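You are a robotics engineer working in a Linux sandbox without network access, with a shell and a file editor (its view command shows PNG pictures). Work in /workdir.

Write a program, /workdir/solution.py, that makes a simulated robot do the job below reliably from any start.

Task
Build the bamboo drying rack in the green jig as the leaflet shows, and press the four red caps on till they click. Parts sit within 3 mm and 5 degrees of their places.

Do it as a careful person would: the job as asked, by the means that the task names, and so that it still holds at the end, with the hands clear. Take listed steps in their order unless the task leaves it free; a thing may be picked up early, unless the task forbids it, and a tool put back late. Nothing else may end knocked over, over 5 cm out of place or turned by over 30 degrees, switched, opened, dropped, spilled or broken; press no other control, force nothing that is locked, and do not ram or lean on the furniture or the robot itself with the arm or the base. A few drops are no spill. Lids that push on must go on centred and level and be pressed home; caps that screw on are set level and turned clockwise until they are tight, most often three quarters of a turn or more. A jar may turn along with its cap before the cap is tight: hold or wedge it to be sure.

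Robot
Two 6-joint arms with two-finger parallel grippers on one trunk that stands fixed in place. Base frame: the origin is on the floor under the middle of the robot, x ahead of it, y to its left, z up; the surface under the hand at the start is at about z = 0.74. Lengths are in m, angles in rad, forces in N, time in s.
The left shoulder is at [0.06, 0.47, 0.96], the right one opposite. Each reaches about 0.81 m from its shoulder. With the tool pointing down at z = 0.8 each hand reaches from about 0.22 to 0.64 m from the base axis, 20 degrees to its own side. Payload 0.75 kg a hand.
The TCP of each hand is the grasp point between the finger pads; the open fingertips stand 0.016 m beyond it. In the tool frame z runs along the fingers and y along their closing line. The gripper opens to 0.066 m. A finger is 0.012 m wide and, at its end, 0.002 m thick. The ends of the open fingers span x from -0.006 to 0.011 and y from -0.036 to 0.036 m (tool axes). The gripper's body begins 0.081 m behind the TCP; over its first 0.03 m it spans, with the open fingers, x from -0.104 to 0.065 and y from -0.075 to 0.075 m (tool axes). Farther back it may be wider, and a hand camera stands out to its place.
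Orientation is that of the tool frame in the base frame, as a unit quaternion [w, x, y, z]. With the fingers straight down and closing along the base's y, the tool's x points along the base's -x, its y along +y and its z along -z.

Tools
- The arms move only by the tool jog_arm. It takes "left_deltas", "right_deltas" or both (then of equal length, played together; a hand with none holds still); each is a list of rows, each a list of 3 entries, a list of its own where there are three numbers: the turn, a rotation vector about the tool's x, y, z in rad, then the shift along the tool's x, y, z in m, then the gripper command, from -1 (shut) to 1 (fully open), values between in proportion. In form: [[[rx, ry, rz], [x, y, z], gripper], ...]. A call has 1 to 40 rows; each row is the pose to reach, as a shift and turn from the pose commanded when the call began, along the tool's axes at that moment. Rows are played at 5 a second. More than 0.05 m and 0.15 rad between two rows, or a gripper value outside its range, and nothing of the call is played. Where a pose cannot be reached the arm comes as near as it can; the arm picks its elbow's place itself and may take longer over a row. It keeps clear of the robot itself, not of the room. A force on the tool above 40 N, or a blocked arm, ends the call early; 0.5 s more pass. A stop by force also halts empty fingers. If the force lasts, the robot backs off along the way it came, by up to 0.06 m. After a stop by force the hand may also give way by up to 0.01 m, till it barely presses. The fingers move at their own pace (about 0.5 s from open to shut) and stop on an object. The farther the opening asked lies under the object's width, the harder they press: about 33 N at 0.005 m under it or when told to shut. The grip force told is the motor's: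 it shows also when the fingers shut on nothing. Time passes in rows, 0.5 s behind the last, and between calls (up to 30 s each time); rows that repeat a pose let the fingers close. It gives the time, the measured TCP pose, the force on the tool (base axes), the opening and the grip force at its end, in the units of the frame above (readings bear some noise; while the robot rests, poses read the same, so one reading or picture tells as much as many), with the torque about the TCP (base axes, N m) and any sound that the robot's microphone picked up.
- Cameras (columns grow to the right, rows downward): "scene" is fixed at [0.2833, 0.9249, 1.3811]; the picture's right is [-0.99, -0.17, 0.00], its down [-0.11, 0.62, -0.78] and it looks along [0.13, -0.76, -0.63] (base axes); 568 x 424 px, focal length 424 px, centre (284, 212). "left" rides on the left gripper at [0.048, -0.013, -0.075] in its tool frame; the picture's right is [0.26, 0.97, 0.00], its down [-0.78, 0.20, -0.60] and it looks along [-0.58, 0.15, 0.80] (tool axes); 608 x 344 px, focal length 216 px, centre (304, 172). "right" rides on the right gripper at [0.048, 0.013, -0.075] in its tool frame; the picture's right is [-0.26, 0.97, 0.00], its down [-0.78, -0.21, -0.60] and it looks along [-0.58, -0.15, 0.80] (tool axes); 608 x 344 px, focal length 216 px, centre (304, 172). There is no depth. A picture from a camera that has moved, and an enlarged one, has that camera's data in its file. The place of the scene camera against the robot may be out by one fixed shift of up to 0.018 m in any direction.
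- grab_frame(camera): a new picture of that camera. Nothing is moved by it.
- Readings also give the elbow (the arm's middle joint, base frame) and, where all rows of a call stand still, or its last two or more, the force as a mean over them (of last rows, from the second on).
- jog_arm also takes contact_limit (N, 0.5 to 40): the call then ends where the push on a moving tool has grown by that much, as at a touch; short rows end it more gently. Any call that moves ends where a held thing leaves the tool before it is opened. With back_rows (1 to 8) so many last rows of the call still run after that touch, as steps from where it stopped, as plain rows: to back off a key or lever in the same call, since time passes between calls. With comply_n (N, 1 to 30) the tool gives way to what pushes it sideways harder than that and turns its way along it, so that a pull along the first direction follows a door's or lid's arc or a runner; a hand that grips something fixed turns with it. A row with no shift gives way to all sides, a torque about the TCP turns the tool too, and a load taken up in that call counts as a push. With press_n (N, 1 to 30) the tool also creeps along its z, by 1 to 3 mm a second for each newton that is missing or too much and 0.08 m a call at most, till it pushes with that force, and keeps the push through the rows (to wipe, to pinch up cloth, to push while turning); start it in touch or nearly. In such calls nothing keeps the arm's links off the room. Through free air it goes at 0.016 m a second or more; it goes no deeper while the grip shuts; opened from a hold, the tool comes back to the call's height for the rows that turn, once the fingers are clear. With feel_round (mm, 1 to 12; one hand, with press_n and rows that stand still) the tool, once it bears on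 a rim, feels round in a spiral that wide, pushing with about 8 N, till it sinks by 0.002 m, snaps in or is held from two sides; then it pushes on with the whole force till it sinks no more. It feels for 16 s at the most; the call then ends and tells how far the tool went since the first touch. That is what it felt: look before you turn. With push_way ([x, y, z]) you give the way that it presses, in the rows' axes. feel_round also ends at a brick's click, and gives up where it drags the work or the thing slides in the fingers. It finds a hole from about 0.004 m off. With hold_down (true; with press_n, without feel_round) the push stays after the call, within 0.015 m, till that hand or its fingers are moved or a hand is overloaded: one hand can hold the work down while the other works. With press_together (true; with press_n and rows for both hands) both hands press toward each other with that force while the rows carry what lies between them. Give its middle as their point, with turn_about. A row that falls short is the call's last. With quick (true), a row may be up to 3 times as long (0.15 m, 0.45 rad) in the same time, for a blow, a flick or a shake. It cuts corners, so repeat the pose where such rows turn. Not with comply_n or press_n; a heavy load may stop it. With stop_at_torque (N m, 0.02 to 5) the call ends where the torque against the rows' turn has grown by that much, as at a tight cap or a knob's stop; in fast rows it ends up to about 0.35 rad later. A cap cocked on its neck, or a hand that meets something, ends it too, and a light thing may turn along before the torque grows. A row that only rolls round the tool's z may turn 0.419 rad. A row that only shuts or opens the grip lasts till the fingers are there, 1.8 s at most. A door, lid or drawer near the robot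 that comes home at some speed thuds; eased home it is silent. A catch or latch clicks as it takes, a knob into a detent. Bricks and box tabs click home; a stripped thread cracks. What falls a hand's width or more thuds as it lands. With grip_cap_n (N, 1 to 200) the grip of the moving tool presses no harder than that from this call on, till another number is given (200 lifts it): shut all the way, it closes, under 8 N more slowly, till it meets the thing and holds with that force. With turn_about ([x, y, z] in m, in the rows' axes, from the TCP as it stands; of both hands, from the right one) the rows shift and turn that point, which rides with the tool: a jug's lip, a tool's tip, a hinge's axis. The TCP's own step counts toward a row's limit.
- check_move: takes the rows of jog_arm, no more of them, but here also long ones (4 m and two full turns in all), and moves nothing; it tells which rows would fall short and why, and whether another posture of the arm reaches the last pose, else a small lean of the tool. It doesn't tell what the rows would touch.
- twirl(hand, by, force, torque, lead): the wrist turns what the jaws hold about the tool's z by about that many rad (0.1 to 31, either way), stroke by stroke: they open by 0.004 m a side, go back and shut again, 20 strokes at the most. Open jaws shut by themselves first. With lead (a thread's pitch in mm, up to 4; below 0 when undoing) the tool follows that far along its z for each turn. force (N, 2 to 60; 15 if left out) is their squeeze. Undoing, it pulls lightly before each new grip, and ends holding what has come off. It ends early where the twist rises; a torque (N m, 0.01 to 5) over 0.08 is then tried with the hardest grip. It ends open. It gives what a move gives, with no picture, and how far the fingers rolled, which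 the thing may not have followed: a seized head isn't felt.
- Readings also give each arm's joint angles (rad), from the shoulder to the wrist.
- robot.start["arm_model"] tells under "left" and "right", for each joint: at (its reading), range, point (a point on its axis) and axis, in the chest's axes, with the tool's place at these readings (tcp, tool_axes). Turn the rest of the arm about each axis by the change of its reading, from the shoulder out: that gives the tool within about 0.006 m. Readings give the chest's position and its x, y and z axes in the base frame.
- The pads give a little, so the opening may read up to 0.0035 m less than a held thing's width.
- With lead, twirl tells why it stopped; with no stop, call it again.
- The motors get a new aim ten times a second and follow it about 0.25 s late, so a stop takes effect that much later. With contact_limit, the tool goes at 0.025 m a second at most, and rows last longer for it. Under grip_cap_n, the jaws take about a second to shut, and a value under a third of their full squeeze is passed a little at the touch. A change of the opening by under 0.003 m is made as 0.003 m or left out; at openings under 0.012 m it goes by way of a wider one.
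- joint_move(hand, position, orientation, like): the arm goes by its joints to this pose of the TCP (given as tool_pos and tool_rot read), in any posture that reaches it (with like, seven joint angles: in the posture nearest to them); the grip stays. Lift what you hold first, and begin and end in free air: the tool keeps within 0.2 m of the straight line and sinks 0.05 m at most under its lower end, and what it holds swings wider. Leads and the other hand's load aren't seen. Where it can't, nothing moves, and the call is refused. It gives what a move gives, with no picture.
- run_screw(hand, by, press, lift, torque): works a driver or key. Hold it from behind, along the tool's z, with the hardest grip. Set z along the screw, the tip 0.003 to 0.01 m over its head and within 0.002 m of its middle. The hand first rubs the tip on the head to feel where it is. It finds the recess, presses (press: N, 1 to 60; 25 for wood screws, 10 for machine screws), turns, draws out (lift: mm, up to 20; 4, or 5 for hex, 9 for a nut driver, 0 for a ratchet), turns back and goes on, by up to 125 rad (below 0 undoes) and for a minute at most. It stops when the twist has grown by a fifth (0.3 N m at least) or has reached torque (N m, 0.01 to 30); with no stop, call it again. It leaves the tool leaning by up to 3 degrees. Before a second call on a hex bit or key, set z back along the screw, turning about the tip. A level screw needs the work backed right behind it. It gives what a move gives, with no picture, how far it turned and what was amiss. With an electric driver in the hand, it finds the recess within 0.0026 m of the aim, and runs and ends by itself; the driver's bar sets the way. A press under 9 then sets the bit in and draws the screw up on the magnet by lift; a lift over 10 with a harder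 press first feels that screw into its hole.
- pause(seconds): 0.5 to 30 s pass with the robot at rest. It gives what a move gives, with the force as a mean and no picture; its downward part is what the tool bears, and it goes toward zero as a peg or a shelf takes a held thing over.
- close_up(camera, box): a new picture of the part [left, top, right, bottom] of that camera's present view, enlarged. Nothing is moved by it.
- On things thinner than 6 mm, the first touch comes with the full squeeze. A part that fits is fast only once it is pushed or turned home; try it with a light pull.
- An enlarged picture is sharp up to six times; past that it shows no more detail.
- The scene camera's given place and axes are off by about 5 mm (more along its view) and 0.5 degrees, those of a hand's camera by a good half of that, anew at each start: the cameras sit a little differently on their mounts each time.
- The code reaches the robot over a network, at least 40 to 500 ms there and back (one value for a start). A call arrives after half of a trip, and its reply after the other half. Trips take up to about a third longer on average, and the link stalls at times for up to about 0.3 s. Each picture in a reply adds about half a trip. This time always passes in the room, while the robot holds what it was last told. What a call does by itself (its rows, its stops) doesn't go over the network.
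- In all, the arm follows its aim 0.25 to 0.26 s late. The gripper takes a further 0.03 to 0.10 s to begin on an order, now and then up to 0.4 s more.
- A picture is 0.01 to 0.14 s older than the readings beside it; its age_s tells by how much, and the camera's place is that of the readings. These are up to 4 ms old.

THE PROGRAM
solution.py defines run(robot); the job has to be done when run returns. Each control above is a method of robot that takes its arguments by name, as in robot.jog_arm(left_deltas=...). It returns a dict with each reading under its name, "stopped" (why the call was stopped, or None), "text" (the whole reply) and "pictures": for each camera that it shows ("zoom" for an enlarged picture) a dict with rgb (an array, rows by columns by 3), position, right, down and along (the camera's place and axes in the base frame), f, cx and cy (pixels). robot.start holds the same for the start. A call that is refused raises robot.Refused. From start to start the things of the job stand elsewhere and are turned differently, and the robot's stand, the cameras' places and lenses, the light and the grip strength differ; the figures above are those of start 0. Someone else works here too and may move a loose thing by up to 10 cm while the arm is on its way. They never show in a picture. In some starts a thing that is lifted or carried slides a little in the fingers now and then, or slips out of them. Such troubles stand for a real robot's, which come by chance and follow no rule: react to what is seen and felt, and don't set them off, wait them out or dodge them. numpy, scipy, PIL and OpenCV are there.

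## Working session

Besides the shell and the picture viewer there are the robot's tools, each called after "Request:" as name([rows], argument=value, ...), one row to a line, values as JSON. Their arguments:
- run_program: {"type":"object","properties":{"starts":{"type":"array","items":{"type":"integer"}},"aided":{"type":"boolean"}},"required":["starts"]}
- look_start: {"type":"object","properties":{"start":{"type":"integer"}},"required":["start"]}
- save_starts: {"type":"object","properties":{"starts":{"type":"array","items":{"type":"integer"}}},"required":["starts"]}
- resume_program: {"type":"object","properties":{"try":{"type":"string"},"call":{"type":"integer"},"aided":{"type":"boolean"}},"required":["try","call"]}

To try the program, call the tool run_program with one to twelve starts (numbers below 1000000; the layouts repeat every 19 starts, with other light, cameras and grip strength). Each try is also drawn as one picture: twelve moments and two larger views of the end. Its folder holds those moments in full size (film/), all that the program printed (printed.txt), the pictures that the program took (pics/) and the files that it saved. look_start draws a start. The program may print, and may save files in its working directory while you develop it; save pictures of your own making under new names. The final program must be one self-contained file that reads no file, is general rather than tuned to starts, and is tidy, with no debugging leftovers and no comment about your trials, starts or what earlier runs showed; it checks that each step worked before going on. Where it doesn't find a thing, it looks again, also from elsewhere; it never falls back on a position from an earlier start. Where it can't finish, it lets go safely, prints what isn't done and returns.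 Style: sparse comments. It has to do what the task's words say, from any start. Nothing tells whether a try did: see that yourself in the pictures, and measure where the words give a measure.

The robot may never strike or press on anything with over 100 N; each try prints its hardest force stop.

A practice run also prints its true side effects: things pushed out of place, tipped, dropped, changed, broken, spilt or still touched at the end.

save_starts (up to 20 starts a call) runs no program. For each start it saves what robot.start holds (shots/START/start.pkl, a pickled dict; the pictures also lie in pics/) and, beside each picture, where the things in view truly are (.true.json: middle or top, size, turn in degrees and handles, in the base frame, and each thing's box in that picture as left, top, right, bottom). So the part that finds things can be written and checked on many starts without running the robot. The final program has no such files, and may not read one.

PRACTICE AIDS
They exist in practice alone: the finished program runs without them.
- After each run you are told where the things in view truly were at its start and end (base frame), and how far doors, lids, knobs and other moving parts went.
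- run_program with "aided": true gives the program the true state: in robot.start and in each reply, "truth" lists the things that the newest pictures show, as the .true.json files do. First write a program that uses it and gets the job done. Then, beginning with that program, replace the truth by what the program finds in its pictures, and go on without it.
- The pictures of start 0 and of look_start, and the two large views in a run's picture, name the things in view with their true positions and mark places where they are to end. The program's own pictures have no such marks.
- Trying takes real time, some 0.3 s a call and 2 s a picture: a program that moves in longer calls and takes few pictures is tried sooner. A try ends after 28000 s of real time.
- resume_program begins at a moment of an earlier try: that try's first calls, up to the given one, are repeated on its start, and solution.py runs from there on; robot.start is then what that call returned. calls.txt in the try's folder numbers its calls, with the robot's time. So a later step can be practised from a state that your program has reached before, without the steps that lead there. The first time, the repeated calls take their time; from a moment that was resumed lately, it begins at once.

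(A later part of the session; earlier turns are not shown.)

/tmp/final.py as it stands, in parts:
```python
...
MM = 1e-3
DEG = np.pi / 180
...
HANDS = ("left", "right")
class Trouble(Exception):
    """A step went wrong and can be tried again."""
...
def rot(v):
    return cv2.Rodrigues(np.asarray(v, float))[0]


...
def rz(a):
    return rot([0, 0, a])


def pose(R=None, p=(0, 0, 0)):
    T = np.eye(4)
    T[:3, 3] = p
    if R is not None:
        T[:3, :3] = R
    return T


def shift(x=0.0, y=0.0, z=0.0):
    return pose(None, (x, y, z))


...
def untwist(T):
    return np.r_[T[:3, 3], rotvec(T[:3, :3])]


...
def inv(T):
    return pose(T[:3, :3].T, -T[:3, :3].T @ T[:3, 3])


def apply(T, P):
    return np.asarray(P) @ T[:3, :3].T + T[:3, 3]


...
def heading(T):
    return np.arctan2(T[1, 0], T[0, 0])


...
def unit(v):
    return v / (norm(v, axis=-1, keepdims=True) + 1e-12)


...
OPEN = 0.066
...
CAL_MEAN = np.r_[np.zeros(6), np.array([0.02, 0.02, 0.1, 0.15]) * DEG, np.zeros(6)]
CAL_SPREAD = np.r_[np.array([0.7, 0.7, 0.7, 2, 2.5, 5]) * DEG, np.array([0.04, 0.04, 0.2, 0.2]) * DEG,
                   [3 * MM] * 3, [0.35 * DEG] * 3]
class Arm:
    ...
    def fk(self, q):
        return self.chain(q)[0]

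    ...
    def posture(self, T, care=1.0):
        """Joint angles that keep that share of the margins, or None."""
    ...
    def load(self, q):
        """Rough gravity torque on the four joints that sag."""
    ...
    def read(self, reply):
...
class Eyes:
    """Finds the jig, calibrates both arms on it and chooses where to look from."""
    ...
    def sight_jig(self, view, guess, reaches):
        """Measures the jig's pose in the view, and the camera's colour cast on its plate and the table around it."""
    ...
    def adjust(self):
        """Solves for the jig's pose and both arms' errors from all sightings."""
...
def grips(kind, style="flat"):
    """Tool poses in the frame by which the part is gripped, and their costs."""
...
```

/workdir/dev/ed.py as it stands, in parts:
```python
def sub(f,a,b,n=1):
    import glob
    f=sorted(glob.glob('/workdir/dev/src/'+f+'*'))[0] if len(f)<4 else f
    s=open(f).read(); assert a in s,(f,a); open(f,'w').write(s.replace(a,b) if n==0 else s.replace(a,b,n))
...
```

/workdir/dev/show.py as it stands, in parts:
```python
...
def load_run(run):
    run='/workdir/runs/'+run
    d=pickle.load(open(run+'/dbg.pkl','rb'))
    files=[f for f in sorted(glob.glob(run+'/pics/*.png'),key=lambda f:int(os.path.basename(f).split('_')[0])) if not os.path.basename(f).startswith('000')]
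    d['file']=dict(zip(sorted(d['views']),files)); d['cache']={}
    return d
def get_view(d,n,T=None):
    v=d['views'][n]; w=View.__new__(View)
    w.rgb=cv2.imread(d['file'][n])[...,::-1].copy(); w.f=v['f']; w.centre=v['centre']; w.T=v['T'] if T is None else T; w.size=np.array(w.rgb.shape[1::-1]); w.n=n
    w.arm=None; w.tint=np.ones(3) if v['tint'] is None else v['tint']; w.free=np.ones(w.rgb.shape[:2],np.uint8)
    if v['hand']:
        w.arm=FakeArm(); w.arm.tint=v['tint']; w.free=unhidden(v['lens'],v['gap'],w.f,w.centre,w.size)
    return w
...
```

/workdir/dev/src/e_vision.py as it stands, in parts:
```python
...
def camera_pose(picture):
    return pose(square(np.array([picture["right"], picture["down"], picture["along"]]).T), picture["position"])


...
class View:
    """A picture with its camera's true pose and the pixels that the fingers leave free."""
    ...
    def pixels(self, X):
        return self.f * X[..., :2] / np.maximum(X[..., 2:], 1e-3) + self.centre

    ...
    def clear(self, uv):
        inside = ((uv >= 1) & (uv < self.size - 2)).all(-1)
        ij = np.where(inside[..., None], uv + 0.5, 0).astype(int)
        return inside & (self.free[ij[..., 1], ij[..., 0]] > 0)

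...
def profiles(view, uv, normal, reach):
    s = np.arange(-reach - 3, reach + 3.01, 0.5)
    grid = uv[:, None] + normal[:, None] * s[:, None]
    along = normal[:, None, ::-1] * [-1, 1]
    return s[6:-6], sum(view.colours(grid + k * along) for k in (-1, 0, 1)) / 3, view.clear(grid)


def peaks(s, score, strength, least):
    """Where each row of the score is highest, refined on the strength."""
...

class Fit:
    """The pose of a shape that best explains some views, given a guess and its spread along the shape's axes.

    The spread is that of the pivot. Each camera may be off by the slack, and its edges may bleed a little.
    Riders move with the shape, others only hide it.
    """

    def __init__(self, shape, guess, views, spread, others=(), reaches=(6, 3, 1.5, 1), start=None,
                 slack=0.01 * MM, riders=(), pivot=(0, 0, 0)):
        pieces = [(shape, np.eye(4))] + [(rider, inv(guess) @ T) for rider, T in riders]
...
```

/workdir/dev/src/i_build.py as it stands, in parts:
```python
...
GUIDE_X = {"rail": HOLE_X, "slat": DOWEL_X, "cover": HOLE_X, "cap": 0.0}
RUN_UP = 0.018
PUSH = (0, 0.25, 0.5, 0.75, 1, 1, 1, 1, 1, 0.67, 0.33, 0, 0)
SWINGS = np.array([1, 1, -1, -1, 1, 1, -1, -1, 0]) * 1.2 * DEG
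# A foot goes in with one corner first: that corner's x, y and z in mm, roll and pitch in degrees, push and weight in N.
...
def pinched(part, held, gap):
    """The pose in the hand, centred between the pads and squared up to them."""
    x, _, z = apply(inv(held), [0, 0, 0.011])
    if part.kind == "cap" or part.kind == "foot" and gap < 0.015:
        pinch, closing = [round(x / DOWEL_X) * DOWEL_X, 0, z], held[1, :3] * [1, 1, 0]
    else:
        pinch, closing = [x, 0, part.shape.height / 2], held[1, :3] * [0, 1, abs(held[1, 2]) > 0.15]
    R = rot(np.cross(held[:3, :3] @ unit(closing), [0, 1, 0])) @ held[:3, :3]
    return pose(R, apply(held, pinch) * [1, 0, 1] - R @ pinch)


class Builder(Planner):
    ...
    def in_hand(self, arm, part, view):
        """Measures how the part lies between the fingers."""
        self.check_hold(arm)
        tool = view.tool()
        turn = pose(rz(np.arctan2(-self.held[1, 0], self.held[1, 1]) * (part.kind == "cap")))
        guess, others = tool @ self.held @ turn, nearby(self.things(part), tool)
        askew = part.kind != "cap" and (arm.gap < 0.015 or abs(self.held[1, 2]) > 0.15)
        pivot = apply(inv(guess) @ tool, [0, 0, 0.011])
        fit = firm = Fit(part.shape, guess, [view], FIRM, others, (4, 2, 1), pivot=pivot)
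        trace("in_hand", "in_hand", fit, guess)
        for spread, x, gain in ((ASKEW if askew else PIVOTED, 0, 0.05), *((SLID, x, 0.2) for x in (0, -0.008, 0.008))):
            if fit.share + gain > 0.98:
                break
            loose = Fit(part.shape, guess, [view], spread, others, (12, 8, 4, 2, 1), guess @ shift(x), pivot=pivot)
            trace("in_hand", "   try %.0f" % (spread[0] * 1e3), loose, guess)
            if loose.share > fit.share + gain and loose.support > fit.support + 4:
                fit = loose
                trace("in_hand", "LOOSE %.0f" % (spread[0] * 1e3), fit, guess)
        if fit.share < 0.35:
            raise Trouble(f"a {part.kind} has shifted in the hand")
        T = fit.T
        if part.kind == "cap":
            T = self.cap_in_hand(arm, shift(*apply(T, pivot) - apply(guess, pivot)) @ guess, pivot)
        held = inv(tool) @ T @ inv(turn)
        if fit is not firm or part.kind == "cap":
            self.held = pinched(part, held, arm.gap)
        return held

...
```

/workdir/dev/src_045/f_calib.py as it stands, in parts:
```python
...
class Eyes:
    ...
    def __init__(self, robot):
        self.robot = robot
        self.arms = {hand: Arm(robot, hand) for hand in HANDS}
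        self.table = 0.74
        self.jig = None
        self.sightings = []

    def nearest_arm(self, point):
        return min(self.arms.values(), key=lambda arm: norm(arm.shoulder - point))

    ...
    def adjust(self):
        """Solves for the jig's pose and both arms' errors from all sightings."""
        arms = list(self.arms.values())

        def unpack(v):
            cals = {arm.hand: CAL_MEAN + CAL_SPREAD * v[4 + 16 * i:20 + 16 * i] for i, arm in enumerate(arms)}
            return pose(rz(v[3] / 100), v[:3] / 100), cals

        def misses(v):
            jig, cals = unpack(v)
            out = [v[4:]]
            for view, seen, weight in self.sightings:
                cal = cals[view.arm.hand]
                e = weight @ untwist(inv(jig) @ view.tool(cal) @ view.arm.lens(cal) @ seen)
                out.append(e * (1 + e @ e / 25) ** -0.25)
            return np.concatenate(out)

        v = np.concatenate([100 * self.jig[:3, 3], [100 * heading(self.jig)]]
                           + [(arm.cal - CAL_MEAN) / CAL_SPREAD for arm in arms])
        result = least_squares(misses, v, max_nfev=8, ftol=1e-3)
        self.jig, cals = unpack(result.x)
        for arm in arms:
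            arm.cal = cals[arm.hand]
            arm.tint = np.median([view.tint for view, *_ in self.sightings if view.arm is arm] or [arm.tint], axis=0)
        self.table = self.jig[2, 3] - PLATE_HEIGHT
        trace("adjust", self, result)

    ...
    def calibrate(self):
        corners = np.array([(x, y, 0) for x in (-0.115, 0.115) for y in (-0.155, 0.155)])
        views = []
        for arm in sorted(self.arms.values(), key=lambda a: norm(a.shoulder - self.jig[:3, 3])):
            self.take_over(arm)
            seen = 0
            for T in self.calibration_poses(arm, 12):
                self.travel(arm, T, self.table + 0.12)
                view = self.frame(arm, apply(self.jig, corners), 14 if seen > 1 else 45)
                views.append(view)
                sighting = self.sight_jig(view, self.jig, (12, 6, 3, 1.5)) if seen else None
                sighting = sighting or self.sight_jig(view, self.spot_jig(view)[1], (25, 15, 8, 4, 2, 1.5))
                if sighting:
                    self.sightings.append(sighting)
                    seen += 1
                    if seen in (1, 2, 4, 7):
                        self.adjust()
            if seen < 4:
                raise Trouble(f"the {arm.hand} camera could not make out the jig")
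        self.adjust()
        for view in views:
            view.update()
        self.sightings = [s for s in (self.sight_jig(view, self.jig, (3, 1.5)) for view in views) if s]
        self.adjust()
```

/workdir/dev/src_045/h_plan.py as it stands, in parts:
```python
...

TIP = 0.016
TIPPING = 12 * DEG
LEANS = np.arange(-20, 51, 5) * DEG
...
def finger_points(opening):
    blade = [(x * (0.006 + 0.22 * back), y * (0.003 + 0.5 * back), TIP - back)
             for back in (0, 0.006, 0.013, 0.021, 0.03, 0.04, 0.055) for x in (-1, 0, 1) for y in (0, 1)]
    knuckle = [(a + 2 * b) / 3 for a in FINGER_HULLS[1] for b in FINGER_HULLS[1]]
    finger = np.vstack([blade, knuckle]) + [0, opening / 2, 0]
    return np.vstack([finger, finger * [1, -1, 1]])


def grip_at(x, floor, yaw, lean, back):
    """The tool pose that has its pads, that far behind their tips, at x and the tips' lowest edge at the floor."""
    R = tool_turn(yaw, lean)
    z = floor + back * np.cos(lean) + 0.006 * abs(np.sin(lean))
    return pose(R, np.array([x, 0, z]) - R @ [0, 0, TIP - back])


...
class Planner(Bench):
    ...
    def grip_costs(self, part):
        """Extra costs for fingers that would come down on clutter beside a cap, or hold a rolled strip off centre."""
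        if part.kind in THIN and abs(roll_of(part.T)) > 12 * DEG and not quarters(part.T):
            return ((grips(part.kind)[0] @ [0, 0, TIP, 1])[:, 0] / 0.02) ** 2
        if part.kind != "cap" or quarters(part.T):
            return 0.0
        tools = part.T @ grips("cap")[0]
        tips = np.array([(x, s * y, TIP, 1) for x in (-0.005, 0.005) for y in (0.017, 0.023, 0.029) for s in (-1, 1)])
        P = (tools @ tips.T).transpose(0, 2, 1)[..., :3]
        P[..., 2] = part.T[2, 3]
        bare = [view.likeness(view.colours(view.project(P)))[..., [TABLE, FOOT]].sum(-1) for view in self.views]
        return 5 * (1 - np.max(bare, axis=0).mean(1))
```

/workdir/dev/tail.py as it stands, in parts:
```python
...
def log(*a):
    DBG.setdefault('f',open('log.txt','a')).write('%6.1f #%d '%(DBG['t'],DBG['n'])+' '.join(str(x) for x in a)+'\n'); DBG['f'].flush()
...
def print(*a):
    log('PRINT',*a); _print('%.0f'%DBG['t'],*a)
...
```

View /workdir/pics/a.png

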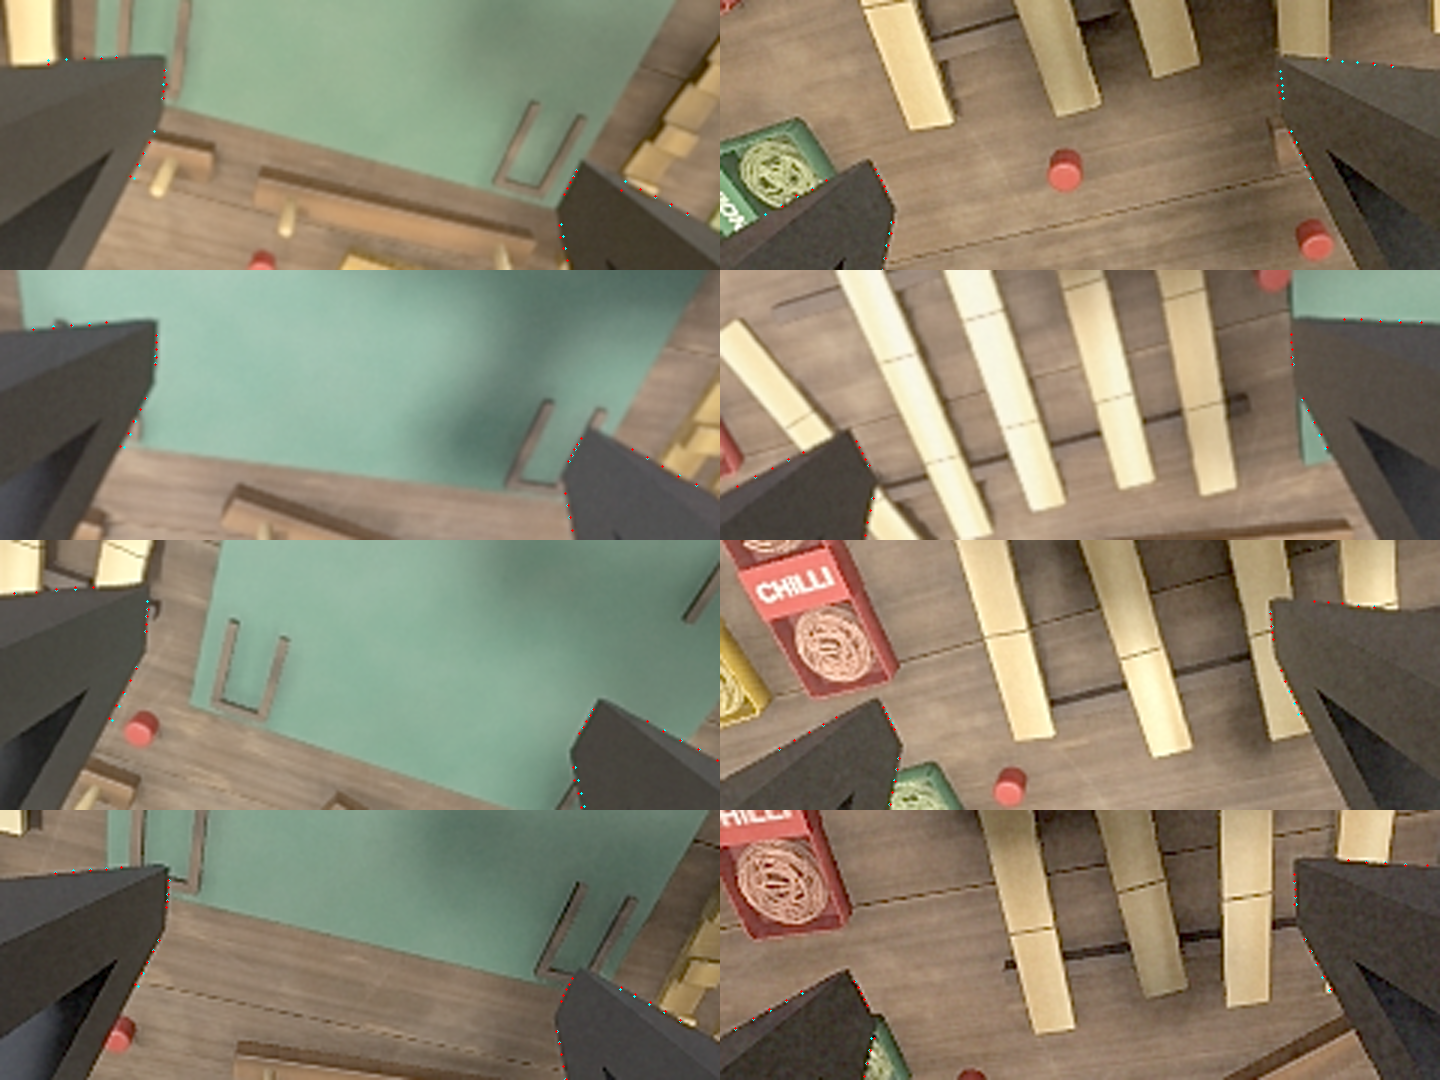

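```bash
cd /workdir; rm -rf dev/src_052; cp -r dev/src dev/src_052; cat dev/ed.py; sed -n 150,164p dev/src/c_shapes.py; sed -n 1,30p dev/src/a_geom.py; sed -n 1,50p dev/tail.py | cut -c1-220
```

```text
def sub(f,a,b,n=1):
    import glob
    f=sorted(glob.glob('/workdir/dev/src/'+f+'*'))[0] if len(f)<4 else f
    s=open(f).read(); assert a in s,(f,a); open(f,'w').write(s.replace(a,b) if n==0 else s.replace(a,b,n))
def between(f,a,b,new):
    import glob
    f=sorted(glob.glob('/workdir/dev/src/'+f+'*'))[0] if len(f)<4 else f
    s=open(f).read(); i=s.index(a); j=s.index(b,i+1) if b else len(s); open(f,'w').write(s[:i]+new+s[j:])
}
COUNTS = {"foot": 2, "rail": 2, "slat": 5, "cover": 2, "cap": 4}
THIN = ("slat", "cover")
# Where the parts belong in the jig's frame, in the leaflet's order.
SEATS = ([("foot", shift(y=y)) for y in (-HOLE_X, HOLE_X)]
         + [("rail", pose(rz(np.pi / 2), (x, 0, 0.018))) for x in (DOWEL_X, -DOWEL_X)]
         + [("slat", shift(0, k * NOTCH_PITCH, 0.026)) for k in (2, 1, 0, -1, -2)]
         + [("cover", pose(rz(np.pi / 2), (x, 0, 0.034))) for x in (DOWEL_X, -DOWEL_X)]
         + [("cap", shift(x, y, 0.042)) for y in (HOLE_X, -HOLE_X) for x in (DOWEL_X, -DOWEL_X)])

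# Hulls of a finger's blade and knuckle in the tool frame, y counted from its pad.
FINGER_HULLS = [np.array(hull) * MM for hull in (
    [(s * x, y, z) for s in (-1, 1) for x, y, z in ((6, 0, 16), (6, 2.5, 16), (15, 24, -24), (18, 1.5, -50))],
    [(x, y, z) for y in (2, 34) for x, z in ((-19, -48), (-22, -62), (14, -24), (21, -30), (26, -42), (24, -62))])]

"""Builds the bamboo drying rack: feet, rails, slats, cover strips, caps."""
from collections import Counter, namedtuple
from contextlib import suppress
from functools import lru_cache
from itertools import cycle

import cv2
import numpy as np
from numpy.linalg import norm
from scipy.optimize import least_squares

MM = 1e-3
DEG = np.pi / 180
DOWN = np.diag([-1.0, 1.0, -1.0])
HANDS = ("left", "right")


class Trouble(Exception):
    """A step went wrong and can be tried again."""


class Missing(Exception):
    """The job cannot go on."""


# ---------------------------------------------------------------- geometry

def rot(v):
    return cv2.Rodrigues(np.asarray(v, float))[0]



import pickle, time, traceback, sys
np.set_printoptions(precision=1,suppress=True,linewidth=200)
DBG=dict(t=0,n=0,views=[],fits=[],stop=None)
JIG.name='jig'
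for _k,_s in SHAPES.items(): _s.name=_k
def log(*a):
    DBG.setdefault('f',open('log.txt','a')).write('%6.1f #%d '%(DBG['t'],DBG['n'])+' '.join(str(x) for x in a)+'\n'); DBG['f'].flush()
def six(T):
    v=untwist(T); return '%s mm %s deg'%(v[:3]*1e3,v[3:]/DEG)
def where(T): return '%s yaw %.1f roll %.1f pitch %.1f'%(T[:3,3]*1e3,heading(T)/DEG,roll_of(T)/DEG,np.arcsin(T[2,0])/DEG)
KIND={'dowelled foot':'foot','notched rail':'rail','green cover strip':'cover','bamboo slat':'slat','dowel cap':'cap'}
def compare(what,part,T):
    if not DBG.get('truth'): return
    c=apply(T,[0,0,{'foot':.027}.get(part.kind,part.shape.height/2)])
    DBG.setdefault('cmp',[]).append((DBG['n'],what,part.kind,c,heading(T),[(t['centre'],t['yaw']) for t in DBG['truth'] if KIND.get(t['name'])==part.kind]))
def trace(kind,*a):
    if kind=='view':
        a[0].n=DBG['n']; DBG['views'].append(a[0])
    elif kind=='fit':
        f=a[0]; f.id=len(DBG['fits'])
        DBG['fits'].append(dict(T=f.T,share=f.share,pieces=[(s.name,o) for s,o in a[1]],views=[(v.n,v.T,v.f,v.centre) for v in a[2]],matches=[m[1].astype(np.float32) for m in a[3]],errors=a[4]))
    elif kind=='jog':
        r=a[1]; DBG['t']=r['t']
        extra=[l for l in r['text'].splitlines() if not l.startswith(('left_','right_','chest','t:'))]
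        if r['stopped'] or any('sound' in l or 'click' in l or 'thud' in l or 'hear' in l for l in extra): log('TEXT',r['stopped'],extra)
    elif kind in('played','short'):
        arm,r,path=a; DBG.setdefault('joints',[]).append((DBG['n'],arm.hand,arm.solve(arm.command,arm.q)[0],arm.q,arm.trail.copy(),arm.load(arm.q),arm.gap,sys._getframe(2).f_code.co_name+'/'+sys._getframe(3).f_code.co_na
        if kind=='short' or (norm(d[:3])>0.03 and len(path)>3) or norm(d[3:])>0.08:
            log('OFF',arm.hand,six(inv(arm.command)@arm.fk(arm.q)),'q',arm.q.round(2).tolist(),'rows',len(path),[l for l in r['text'].splitlines() if not l.startswith(('left_','right_','chest','t:'))])
            DBG.setdefault('paths',{})[DBG['n']]=path
    elif kind=='adjust':
        e,r=a
        if len(e.sightings)>19: log('adjust',len(e.sightings),'cost %.0f'%r.cost,where(e.jig),*[(x.cal[:6]/DEG) for x in e.arms.values()])
    elif kind=='confirm': log('confirm',a[0],'fit',a[1].id,where(a[1].T),'share %.2f shown %.2f colour %.2f'%(a[1].share,a[2],a[3]))
    elif kind=='spot': log('spot %.2f'%a[0],where(a[1]))
    elif kind=='slid':
        b=max([f for f in a[1] if f.support>a[0].support],key=lambda f:f.share,default=None)
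        if b: log('slid %.2f/%d > %.2f/%d @%.0f fit %d'%(a[0].share,a[0].support,b.share,b.support,(inv(a[0].T)@b.T)[0,3]*1e3,b.id))
    elif kind=='hollow': log('  hollow %.0f %.0f'%a)
    elif kind=='survey': log('SURVEY',{k:len(a[0].loose(k)) for k in SHAPES})
    elif kind=='lower': log('  lower',a[1]*1e3,(a[2]/DEG).round(2).tolist(),'lag %.1f free %.1f'%(a[0].lag*1e3,a[3]),'F',a[0].force)
    elif kind=='wiggle': log('  wiggle',a[2]*1e3,six(inv(a[1])@a[0].tool),'lag %.1f'%(a[0].lag*1e3))
    elif kind=='slide': log('  slide',(a[0].tool[:3,3]-a[1][:3,3])*1e3,rotvec(a[0].tool[:3,:3]@a[1][:3,:3].T)/DEG,'lag %.1f'%(a[0].lag*1e3),'F',a[0].force)
    elif kind=='seated': log('seated',a[1].kind,where(inv(a[2])@a[1].T),'lag %.1f'%(a[0].lag*1e3))
    elif kind=='peck': log('PECK',a[0],a[1],'left %.1f'%(a[2]*1e3))
    elif kind=='press': log('  press',(a[0].tool[:3,3]-a[1][:3,3])*1e3,'lag %.1f'%(a[0].lag*1e3),'F',a[0].force,'gap %.1f'%(a[0].gap*1e3),a[0].heard)
    elif kind=='pregrasp': log('pregrasp fit',a[1].id,six(inv(a[0].T)@a[1].T),'share %.2f shown %.2f colour %.2f'%(a[1].share,a[2],a[3]))
    elif kind=='picked': log('picked',a[1].kind,'gap %.1f'%(a[0].gap*1e3))
```

```bash
cd /workdir; python - <<'E'
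exec(open('dev/ed.py').read())
sub('c_','''# Hulls of a finger's blade and knuckle in the tool frame, y counted from its pad.
FINGER_HULLS = [np.array(hull) * MM for hull in (
    [(s * x, y, z) for s in (-1, 1) for x, y, z in ((6, 0, 16), (6, 2.5, 16), (15, 24, -24), (18, 1.5, -50))],
    [(x, y, z) for y in (2, 34) for x, z in ((-19, -48), (-22, -62), (14, -24), (21, -30), (26, -42), (24, -62))])]
''','''# A finger in the tool frame, y counted from its pad: the middle of its tip, the hulls of its blade and knuckle,
# and the three edges that outline its tip for the hand's camera.
TIP = np.array([0.003, 0, 0.016])
FINGER_HULLS = [np.array(hull) * MM for hull in (
    [(3 + s * x, y, z) for s in (-1, 1) for x, y, z in ((5, 0, 16), (5, 2.5, 16), (14, 22, -24), (19, 1, -50))],
    [(x, y, z) for y in (2, 34) for x, z in ((-19, -48), (-22, -62), (14, -24), (21, -30), (26, -42), (24, -62))])]
TIP_EDGES = np.array([((-5.7, 0, -4), (-1.2, 0, 16)), ((-1.2, 0, 16), (8.3, 0, 16)),
                      ((8.3, 2, 16), (12.1, 11.6, -4))]) * MM
''')
sub('/workdir/dev/src/e_vision.py','''class Fit:
''','''def fingertips(views, lens):
    """Where the middle between the open fingertips lies before the camera, going by their dark outline; or None."""
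    edges = TIP_EDGES + [0, OPEN / 2, 0]
    edges = apply(inv(lens), np.vstack([edges, edges[:, ::-1] * [1, -1, 1]]))
    D = np.repeat(edges[:, 1] - edges[:, 0], 5, axis=0)
    P, off = np.linspace(edges[:, 0], edges[:, 1], 7, axis=1)[:, 1:-1].reshape(-1, 3), np.zeros(3)
    for reach in (7, 4, 2, 1.5):
        X, rows, which = P + off, [], []
        for view in views:
            uv, scale = view.pixels(X), view.f * MM / X[:, 2]
            normal = unit(view.pixels(X + 0.01 * D) - uv)[:, ::-1] * [1, -1]
            s, colour, _ = profiles(view, uv, normal, int(reach * scale.mean()) + 1)
            light = np.log(colour[..., 1] + 10)
            step, dark = light[:, 8:-4] - light[:, 4:-8], np.exp(2 * (np.median(light[:, 0]) - light[:, 2:-10]))
            at, good = peaks(s, step * np.minimum(dark, 1), step, 0.15)
            good &= ((uv > s[-1]) & (uv < view.size - s[-1])).all(1)
            rows += list(np.c_[normal, -(normal * X[:, :2]).sum(1) / X[:, 2], at / scale][good])
            which += list(np.flatnonzero(good))
        if len(set(which)) < 0.8 * len(P):
            return None
        rows = np.array(rows)
        fit = least_squares(lambda e: rows[:, :3] @ e - rows[:, 3], np.zeros(3), loss="cauchy", f_scale=reach / 8)
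        off += fit.x * MM
    trace("tips", off, fit)
    return apply(inv(lens), TIP) + off if np.median(np.abs(fit.fun)) < 0.3 else None


class Fit:
''')
E
cat > dev/t_tip3.py <<'E'
import sys,re
args=sys.argv[1:]; __name__='x'
exec(open('/workdir/dev/show.py').read())
last={}
def trace(k,*a):
    if k=='tips': last['v']=(a[0]*1e3,len(a[1].fun),np.median(abs(a[1].fun)))
for run in args:
    run=os.path.basename(run)
    try: d=load_run(run)
    except Exception as e: continue
    L=open(f'runs/{run}/log.txt').read()
    m=re.search(r'#(\d+) adjust',L)
    if not m: continue
    n1=int(m[1]); arm=None; ys={'left':[],'right':[]}
    for l in L.splitlines():
        m=re.search(r'WAY \w+ (\w+) .* (left|right) cost',l)
        if m: kind,arm=m.groups()
        m=re.search(r'in_hand fit \d+ \[\s*(\S+)\s+(\S+)\s+(\S+?)\s*\] mm \[\s*(\S+)\s+(\S+)\s+(\S+?)\s*\] deg share (\S+) n (\d+)',l)
        if m and arm and kind!='cap' and float(m[7])>0.8: ys[arm].append(abs(float(m[2])))
    out=run
    for h in HANDS:
        ns=[n for n,v in d['views'].items() if v['hand']==h and n<=n1]
        lens=[v['lens'] for n,v in d['views'].items() if v['hand']==h][-1]
        last.clear(); t=fingertips([get_view(d,n) for n in ns],lens)
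        out+=' | %s %s'%(h[0],'NONE' if t is None else '')
        if last: out+='%s n %d r %.2f hand %.1f'%((lens[:3,:3]@last['v'][0]).round(1),*last['v'][1:],np.median(ys[h] or [np.nan]))
    print(out)
E
python dev/t_tip3.py runs/04[458]* runs/052* 2>&1 | tail -40
```

```text
Traceback (most recent call last):
  File "/workdir/dev/t_tip3.py", line 24, in <module>
    last.clear(); t=fingertips([get_view(d,n) for n in ns],lens)
                    ~~~~~~~~~~^^^^^^^^^^^^^^^^^^^^^^^^^^^^^^^^^^
  File "src", line 761, in fingertips
  File "src", line 82, in apply
ValueError: matmul: Input operand 0 does not have enough dimensions (has 0, gufunc core with signature (n?,k),(k,m?)->(n?,m?) requires 1)
```

```bash
cd /workdir; python - <<'E'
exec(open('dev/ed.py').read())
sub('h_','TIP = 0.016\n','')
sub('h_','''    blade = [(x * (0.006 + 0.22 * back), y * (0.003 + 0.5 * back), TIP - back)
''','''    blade = [TIP + [x * (0.0055 + 0.22 * back), y * (0.003 + 0.5 * back), -back]
''')
sub('h_','''    z = floor + back * np.cos(lean) + 0.006 * abs(np.sin(lean))
    return pose(R, np.array([x, 0, z]) - R @ [0, 0, TIP - back])''','''    z = floor + back * np.cos(lean) + 0.005 * abs(np.sin(lean))
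    return pose(R, np.array([x, 0, z]) - R @ (TIP - [0, 0, back]))''')
sub('h_','''((grips(part.kind)[0] @ [0, 0, TIP, 1])[:, 0] / 0.02) ** 2''','''((grips(part.kind)[0] @ [*TIP, 1])[:, 0] / 0.02) ** 2''')
sub('h_','''        tips = np.array([(x, s * y, TIP, 1) for x in (-0.005, 0.005) for y in (0.017, 0.023, 0.029) for s in (-1, 1)])
        P = (tools @ tips.T).transpose(0, 2, 1)[..., :3]
''','''        tips = TIP + [(x, s * y, 0) for x in (-0.005, 0.005) for y in (0.017, 0.023, 0.029) for s in (-1, 1)]
        P = np.array([apply(tool, tips) for tool in tools])
''')
sub('i_','''    x, _, z = apply(inv(held), [0, 0, 0.011])''','''    x, _, z = apply(inv(held), PINCH)''')
sub('i_','''apply(inv(guess) @ tool, [0, 0, 0.011])''','''apply(inv(guess) @ tool, PINCH)''')
sub('i_','''RUN_UP = 0.018
''','''RUN_UP = 0.018
PINCH = TIP - [0, 0, 0.005]
''')
E
grep -n "TIP\b" dev/src/*.py | cut -c1-150;  python dev/t_tip3.py runs/04[458]* runs/052* 2>&1 | tail -40
```

```text
dev/src/c_shapes.py:162:TIP = np.array([0.003, 0, 0.016])
dev/src/e_vision.py:203:    return apply(inv(lens), TIP) + off if np.median(np.abs(fit.fun)) < 0.3 else None
dev/src/h_plan.py:16:    blade = [TIP + [x * (0.0055 + 0.22 * back), y * (0.003 + 0.5 * back), -back]
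dev/src/h_plan.py:27:    return pose(R, np.array([x, 0, z]) - R @ (TIP - [0, 0, back]))
dev/src/h_plan.py:243:            return ((grips(part.kind)[0] @ [*TIP, 1])[:, 0] / 0.02) ** 2
dev/src/h_plan.py:247:        tips = TIP + [(x, s * y, 0) for x in (-0.005, 0.005) for y in (0.017, 0.023, 0.029) for s in (-1, 1)]
dev/src/i_build.py:9:PINCH = TIP - [0, 0, 0.005]
044_start67 | l [-1.3  0.2 -1.3] n 366 r 0.10 hand 0.2 | r [-1.4  0.4 -1.4] n 347 r 0.14 hand 0.3
044_start76 | l [-0.5 -1.2 -0.6] n 370 r 0.08 hand 1.0 | r [ 1.   1.5 -2. ] n 333 r 0.07 hand 1.6
044_start77 | l [-0.7 -1.  -1.4] n 369 r 0.09 hand 1.0 | r [ 2.1 -0.8 -0.8] n 338 r 0.07 hand 0.6
044_start78 | l [ 0.6 -0.3  0.3] n 371 r 0.08 hand 0.3 | r [-2.1  1.2 -0.7] n 347 r 0.11 hand 1.4
044_start82 | l [-0.6 -1.  -0.4] n 366 r 0.08 hand 0.8 | r [ 0.7  0.9 -0.5] n 341 r 0.11 hand 0.9
044_start86 | l [ 0.3 -1.4 -0.3] n 387 r 0.06 hand 1.2 | r [-1.3  3.1 -0.1] n 349 r 0.07 hand 3.1
044_start89 | l [-0.1 -0.1 -0.5] n 370 r 0.09 hand 0.3 | r [-1.6 -0.  -3. ] n 338 r 0.06 hand 0.1
044_start93 | l [-1.6 -0.5  0.5] n 362 r 0.14 hand 0.4 | r [-1.3  0.2 -2.4] n 311 r 0.14 hand 0.3
045_start102 | l [ 0.   0.3 -0.8] n 368 r 0.06 hand 0.3 | r [-2.4 -0.1 -1.6] n 350 r 0.06 hand 0.1
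045_start104 | l [ 0.6  0.1 -0.2] n 353 r 0.15 hand 0.1 | r [-3.6  0.6 -0.9] n 355 r 0.12 hand 0.5
045_start106 | l [ 0.7 -1.8  0. ] n 351 r 0.15 hand 1.6 | r [-0.6  2.1  1.4] n 343 r 0.07 hand 1.9
045_start107 | l [-0.2 -0.5 -0.1] n 365 r 0.09 hand 0.4 | r [-3.8  0.9 -1.1] n 344 r 0.05 hand 1.0
045_start111 | l [-0.8 -0.6 -0.5] n 377 r 0.06 hand 0.4 | r [ 1.6  0.7 -1.7] n 346 r 0.09 hand 0.6
045_start86 | l [-0.1 -1.4 -0.3] n 387 r 0.06 hand 1.1 | r [-1.6  2.8 -0.5] n 350 r 0.06 hand 2.7
045_start89 | l [-0.1 -0.  -0.5] n 369 r 0.08 hand 0.3 | r [-1.4  0.4 -2.2] n 336 r 0.06 hand 0.3
045_start98 | l [ 1.2  0.3 -1.1] n 384 r 0.07 hand 0.2 | r [-1.5  1.7 -0.4] n 351 r 0.06 hand 1.6
048_start117 | l [-0.5  0.2 -0.3] n 384 r 0.09 hand 0.4 | r [ 1.5 -0.5  0.1] n 348 r 0.12 hand nan
048_start120 | l [-1.1 -1.2 -0.3] n 371 r 0.06 hand 1.1 | r [ 1.3  0.7 -0.8] n 343 r 0.07 hand 0.8
048_start123 | l [-0.3 -0.9 -0.2] n 376 r 0.10 hand 0.8 | r [ 0.4  0.1 -1.5] n 346 r 0.09 hand 0.3
048_start129 | l [ 1.5 -0.5  0.1] n 336 r 0.11 hand 0.5 | r [-0.8  1.8 -3.1] n 337 r 0.16 hand 1.7
048_start134 | l [ 1.6 -0.1 -2.2] n 352 r 0.12 hand 0.2 | r [-1.2  1.1 -2.7] n 343 r 0.05 hand 1.1
048_start98 | l [ 1.2  0.3 -1.2] n 382 r 0.07 hand 0.2 | r [-1.6  1.7 -0.8] n 350 r 0.07 hand 1.6
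052_start1020 | l [0.5 0.1 0.3] n 367 r 0.15 hand 0.2 | r [-3.5 -0.1 -1.7] n 349 r 0.08 hand 0.1
052_start1035 | l [ 0.7 -1.  -0.4] n 372 r 0.12 hand 0.7 | r [-2.1  2.6 -1.1] n 336 r 0.17 hand 2.1
052_start1072 | l [ 0.2 -1.   0.4] n 368 r 0.07 hand 0.8 | r [ 2.5  3.8 -1.1] n 329 r 0.06 hand 2.7
052_start1074 | l [-0.2 -1.4 -0.9] n 382 r 0.13 hand 1.1 | r [-0.3  3.2 -1.3] n 343 r 0.07 hand 3.0
052_start1115 | l [ 0.4 -0.1 -0.9] n 369 r 0.21 hand 0.1 | r [-2.6 -0.4 -2.4] n 346 r 0.08 hand 0.3
052_start1116 | l [ 1.  -1.1 -1.4] n 383 r 0.13 hand 0.9 | r [ 0.   0.8 -1.7] n 351 r 0.06 hand 0.8
052_start1119 | l [-1.1  0.3  0.4] n 363 r 0.06 hand 0.3 | r [-3.3  0.1 -3.8] n 310 r 0.10 hand 0.3
052_start117 | l [-0.5  0.2 -0.3] n 382 r 0.09 hand 0.2 | r [ 1.5 -0.3  0.5] n 345 r 0.11 hand 0.2
```

```bash
cd /workdir; python - <<'E'
exec(open('dev/ed.py').read())
sub('f_','''        self.sightings = []

''','''        self.sightings = []
        self.tips = {}

''')
sub('f_','''            out = [v[4:]]
''','''            out = [v[4:]] + [(apply(inv(arm.lens(cals[arm.hand])), TIP) - seen) / (0.3 * MM)
                             for arm, seen in self.tips.items() if seen is not None]
''')
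sub('f_','''        """Solves for the jig's pose and both arms' errors from all sightings."""''','''        """Solves for the jig's pose and both arms' errors from all sightings of the jig and of the fingertips."""''')
sub('f_','''                raise Trouble(f"the {arm.hand} camera could not make out the jig")
''','''                raise Trouble(f"the {arm.hand} camera could not make out the jig")
            self.tips[arm] = fingertips([view for view in views if view.arm is arm], arm.lens())
''')
E
ls runs/052_start1072/pics | head -8; cat runs/052_start1072/pics/$(ls runs/052_start1072/pics | grep json | sed -n 5p)
cat > dev/t_cal.py <<'E'
import sys,re,json
args=sys.argv[1:]; __name__='x'
exec(open('/workdir/dev/show.py').read())
last={}
def trace(k,*a):
    if k=='adjust': last['cost']=a[1].cost
for run in args:
    run=os.path.basename(run); s=int(run.split('start')[1])
    d=load_run(run); L=open(f'runs/{run}/log.txt').read()
    m=re.findall(r'#(\d+) adjust \d+ cost \d+ \[(.*?)\] yaw (\S+)',L)[-1]; n1=int(m[0])
    class R: start=pickle.load(open(f'shots/{s}/start.pkl','rb'))
    e=Eyes(R); e.jig=pose(rz(float(m[2])*DEG),np.array(m[1].split(),float)*MM); views=[]
    for n,v in d['views'].items():
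        if n>n1 or n<4: continue
        arm=e.arms[v['hand']]; p=json.load(open(d['file'][n][:-3]+'json')); p['rgb']=cv2.imread(d['file'][n])[...,::-1].copy()
        p.setdefault('f',v['f']); p.setdefault('cx',v['centre'][0]+.5); p.setdefault('cy',v['centre'][1]+.5)
        arm.q=arm.posture(camera_pose(p)@inv(arm.mount),-1); w=View(p,arm); w.T=v['T']; views.append(w)
    e.sightings=[x for x in (e.sight_jig(w,e.jig,(6,3,1.5)) for w in views) if x]
    for _ in range(3): e.adjust()
    print(run,len(e.sightings),'cost %.0f'%last['cost'],(e.jig[:3,3]*1e3).round(1),*[(a.cal[:6]/DEG).round(1) for a in e.arms.values()])
    for a in e.arms.values(): e.tips[a]=fingertips([w for w in views if w.arm is a],a.lens())
    for _ in range(2): e.adjust()
    print('     with tips   cost %.0f'%last['cost'],(e.jig[:3,3]*1e3).round(1),*[(a.cal[:6]/DEG).round(1) for a in e.arms.values()],*[((apply(a.lens(),t)-TIP)*1e3).round(1) for a,t in e.tips.items()])
E
python dev/t_cal.py runs/052_start1??? 2>&1 | tail -20
```

```text
000_left.json
000_left.png
000_right.json
000_right.png
000_scene.json
000_scene.png
004_left.json
004_left.png
{"position": [0.2717, 0.2568, 1.0548], "right": [-0.3776, 0.926, -0.007], "down": [0.7201, 0.2983, 0.6264], "along": [0.5821, 0.2315, -0.7794], "f": 309.4, "cx": 287.5, "cy": 246.1, "age_s": 0.045}     with tips   cost 214 [402.5 167.7 752.5] [ 1.5  0.2  0.  -4.2  1.5  0.5] [-1.1 -0.3 -0.2  3.8  2.9  4. ] [ 0.2 -0.   0.2] [-1.5  0.1 -0. ]
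052_start1035 23 cost 80 [409.7 117.4 751.4] [ 0.6  0.2  0.1 -2.4  0.   1.3] [ 0.2 -0.6  0.8  0.1 -1.4  3.3]
     with tips   cost 120 [410.3 116.5 750.2] [ 0.6  0.5 -0.1 -2.5  0.   1.4] [ 0.2 -0.5  0.8  0.1 -1.3  3.4] [ 0.4 -0.7  0. ] [-1.   1.6 -0. ]
052_start1072 24 cost 67 [413.9 316.1 750.9] [ 0.2 -0.2  0.4 -1.6 -1.5  0.9] [ 0.6 -0.  -0.6 -1.2 -1.  -4. ]
     with tips   cost 95 [415.  318.9 751. ] [-0.3 -0.2  0.5 -1.6 -1.5  0.8] [ 0.7  0.2 -0.7 -1.3 -1.1 -4.2] [ 0.1 -0.6  0.1] [ 0.3  0.8 -0.3]
052_start1074 24 cost 104 [411.5 164.  752.3] [ 1.3  0.1  0.2 -3.2 -1.5  1.3] [-0.1 -0.1 -0.1 -0.8  0.7 -2.9]
     with tips   cost 146 [412.7 164.3 751. ] [ 1.2  0.2  0.1 -3.2 -1.6  1.3] [-0.1  0.1 -0.2 -0.9  0.7 -2.8] [-0.1 -1.  -0.1] [ 0.   1.9 -0.2]
052_start1115 24 cost 178 [402.8 168.9 753.3] [ 1.3  0.   0.1 -4.1  1.6  0.5] [-1.1  0.2 -0.6  3.8  2.8  3.7]
     with tips   cost 199 [402.7 167.7 751.7] [ 1.4  0.3 -0.  -4.1  1.5  0.5] [-1.1 -0.2 -0.4  3.8  2.8  3.8] [ 0.2 -0.1  0. ] [-1.   0.  -0.1]
052_start1116 24 cost 105 [415.4 116.4 751.4] [-0.7 -0.3  0.3  0.7 -1.6 -1.7] [-1.7 -0.3  0.3  4.1 -0.7  2.6]
     with tips   cost 119 [416.5 116.2 750.2] [-0.7 -0.1  0.3  0.7 -1.6 -1.7] [-1.8 -0.3  0.4  4.  -0.8  2.6] [ 0.6 -0.7 -0.1] [ 0.1  0.6 -0.3]
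Traceback (most recent call last):
  File "/workdir/dev/t_cal.py", line 17, in <module>
    arm.q=arm.posture(camera_pose(p)@inv(arm.mount),-1); w=View(p,arm); w.T=v['T']; views.append(w)
                                                           ~~~~^^^^^^^
  File "src", line 588, in __init__
  File "src", line 167, in solve
  File "src", line 161, in linearise
  File "src", line 150, in chain
TypeError: unsupported operand type(s) for -: 'NoneType' and 'float'
```

```bash
cd /workdir; cat > dev/t_cal.py <<'E'
import sys,re,json,copy
args=sys.argv[1:]; __name__='x'
exec(open('/workdir/dev/show.py').read())
for run in args:
    run=os.path.basename(run); s=int(run.split('start')[1])
    d=load_run(run); L=open(f'runs/{run}/log.txt').read()
    m=re.findall(r'#(\d+) adjust \d+ cost \d+ \[(.*?)\] yaw (\S+)',L)[-1]; n1=int(m[0])
    class R: start=pickle.load(open(f'shots/{s}/start.pkl','rb'))
    e=Eyes(R); e.jig=pose(rz(float(m[2])*DEG),np.array(m[1].split(),float)*MM); views=[]
    for n,v in d['views'].items():
        if n>n1 or n<4: continue
        arm=e.arms[v['hand']]; p=json.load(open(d['file'][n][:-3]+'json')); p['rgb']=cv2.imread(d['file'][n])[...,::-1].copy()
        arm.q=[j[3] for j in d['joints'] if j[0]<=n and j[1]==v['hand']][-1]; w=View(p,arm); w.T=v['T']; views.append(w)
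    e.sightings=[x for x in (e.sight_jig(w,e.jig,(6,3,1.5)) for w in views) if x]
    for _ in range(3): e.adjust()
    for a in e.arms.values(): e.tips[a]=fingertips([w for w in views if w.arm is a],a.lens())
    arms=list(e.arms.values()); P0={a:(a.points.copy(),a.tool0.copy()) for a in arms}
    def solve(mode,n,tips=True):
        def misses(v):
            jig=pose(rz(v[3]/100),v[:3]/100); out=[v[4:]]
            for i,a in enumerate(arms):
                cal=CAL_MEAN+CAL_SPREAD*v[4+16*i:20+16*i]; x=v[36+n*i:36+n*i+n]; B=np.eye(4); F=np.zeros(3); b=copy.copy(a)
                if mode=='base': B=shift(*x*3*MM)
                if mode=='tilt': B=shift(*a.shoulder)@pose(rot(np.r_[x,0]*.3*DEG))@shift(*-a.shoulder)
                if mode=='finger': F=x*2*MM
                if mode=='links':
                    pts,t0=a.points.copy(),a.tool0.copy()
                    for k,(lo,hi) in enumerate(((1,2),(2,4))):
                        dd=unit(a.points[hi]-a.points[lo])*x[k]*3*MM; pts[lo+1:]+=dd; t0[:3,3]+=dd
                    b.points,b.tool0=pts,t0
                if mode=='wrist':
                    pts,t0=a.points.copy(),a.tool0.copy(); dd=a.tool0[:3,:3]@x*2*MM; pts[5:]+=dd; t0[:3,3]+=dd; b.points,b.tool0=pts,t0
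                if mode=='axis':
                    pts=a.points.copy(); pts[5:]+=a.tool0[:3,:2]@x*2*MM; b.points=pts
                if tips: out.append((apply(inv(a.lens(cal)),TIP+F)-e.tips[a])/(.3*MM))
                for view,seen,weight in e.sightings:
                    if view.arm is a:
                        bend=a.bend(view.load,cal)
                        if mode=='roll': bend[5]+=x@view.T[2,:3]*DEG
                        r=weight@untwist(inv(jig)@B@b.fk(view.q+bend)@a.lens(cal)@seen); out.append(r*(1+r@r/25)**-.25)
            return np.concatenate(out)
        v=np.concatenate([100*e.jig[:3,3],[100*heading(e.jig)]]+[(a.cal-CAL_MEAN)/CAL_SPREAD for a in arms]+[np.zeros(2*n)])
        r=least_squares(misses,v,max_nfev=10,ftol=1e-3); return '%s %.0f %s'%(mode,r.cost,r.x[36:].round(1) if n else '')
    print(run,solve('none',0,False),solve('tips',0),*[solve(*m) for m in (('base',3),('tilt',2),('finger',3),('links',2),('wrist',3),('axis',2),('roll',3))],sep=' | ',flush=True)
E
for r in runs/052_start1???; do python dev/t_cal.py $r 2>&1 | tail -1 | tr -s ' ' & done; wait
```

```text
052_start1035 | none 80 | tips 120 | base 111 [-0.1 -0.5 -0.3 0.1 0.5 0.3] | tilt 115 [ 0.4 -0.3 -0.5 0.4] | finger 81 [ 0.3 -0.5 -0.2 -1. 1.2 -0.5] | links 110 [-0.2 0.4 0.2 0.4] | wrist 114 [-0.1 -0.7 0.6 0. 0.2 0.1] | axis 102 [ 0. -0. 0.7 -0.6] | roll 118 [-0.2 0.4 -0.6 0.7 0.1 -0. ]
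052_start1116 | none 105 | tips 119 | base 108 [-0.3 0.6 -0.3 0.3 -0.6 0.3] | tilt 110 [ 0.3 0.8 -1. -0.2] | finger 106 [ 0.4 -0.5 -0.5 0. 0.4 -0.7] | links 117 [ 0.1 0.3 -0.1 -0.1] | wrist 113 [-0. 0.2 -0.6 -0.1 -0. -0.8] | axis 114 [-0.1 0.2 -0. -0.1] | roll 112 [-0.1 -0.2 0.5 -0.9 0.4 0.1]
052_start1074 | none 104 | tips 146 | base 142 [-0.4 -0.3 -0.1 0.4 0.3 0.1] | tilt 128 [ 1.1 -0.1 0.5 0.7] | finger 105 [-0.1 -0.7 -0.4 -0.1 1.5 -0.6] | links 131 [-0.2 0.6 0.3 0.4] | wrist 136 [-0. -0.5 0.2 -0.4 -0. -0.4] | axis 127 [ 0.3 0.1 0. -0.7] | roll 146 [-0.1 -0. -0.1 -0.1 -0.1 0.2]
052_start1119 | none 149 | tips 180 | base 144 [-0.8 -0.7 -1. 0.8 0.7 1. ] | tilt 120 [ 2. 1.1 0.9 -1.4] | finger 151 [-0.5 0.2 0.5 -1.3 0.3 -1.5] | links 128 [-0.5 0.5 0.9 1. ] | wrist 133 [ 0. -1.1 1.1 -0.7 1.4 -0.3] | axis 151 [ 0.5 -0.5 0.4 0. ] | roll 174 [ 0.2 -0.8 0.8 0.2 0.2 0.3]
052_start1115 | none 178 | tips 199 | base 183 [-0.7 -0.7 -0.2 0.7 0.7 0.2] | tilt 137 [ 1.3 -1.5 0.7 0.5] | finger 180 [ 0.1 -0.1 -0.4 -1.4 -0. -1.1] | links 180 [-0.3 0.5 0.5 0.6] | wrist 173 [ 0.3 -0.5 0.3 -0.4 0.9 0.3] | axis 180 [ 0.3 -0.3 0.4 0.3] | roll 190 [ 0.3 -0.3 -0. 1.6 -0.2 -0.3]
052_start1020 | none 182 | tips 214 | base 198 [-0.7 -0.7 -0.2 0.7 0.7 0.2] | tilt 133 [ 2. -1.5 0.6 0.3] | finger 184 [ 0.2 0. 0.1 -1.7 0. -0.8] | links 193 [-0.3 0.5 0.4 0.6] | wrist 183 [ 0.4 -0.7 0.7 -0.4 1. 0.9] | axis 189 [ 0.3 -0.3 0.7 0.1] | roll 202 [-0.7 -0.1 -0.9 0.5 0. -0.1]
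052_start1072 | none 67 | tips 95 | base 93 [ 0.3 0.3 -0.2 -0.3 -0.3 0.2] | tilt 85 [ 0.3 -0.9 -0.3 0.4] | finger 70 [ 0.1 -0.5 0.2 1.1 1.7 -0.6] | links 94 [-0. 0.1 -0.1 0.2] | wrist 82 [ 0.7 0.2 -0.5 -0.6 -0.2 -0.9] | axis 81 [ 0.3 0.1 -0.6 -0.5] | roll 93 [ 0.3 -0.3 0.5 0.3 -0.1 0.5]
```

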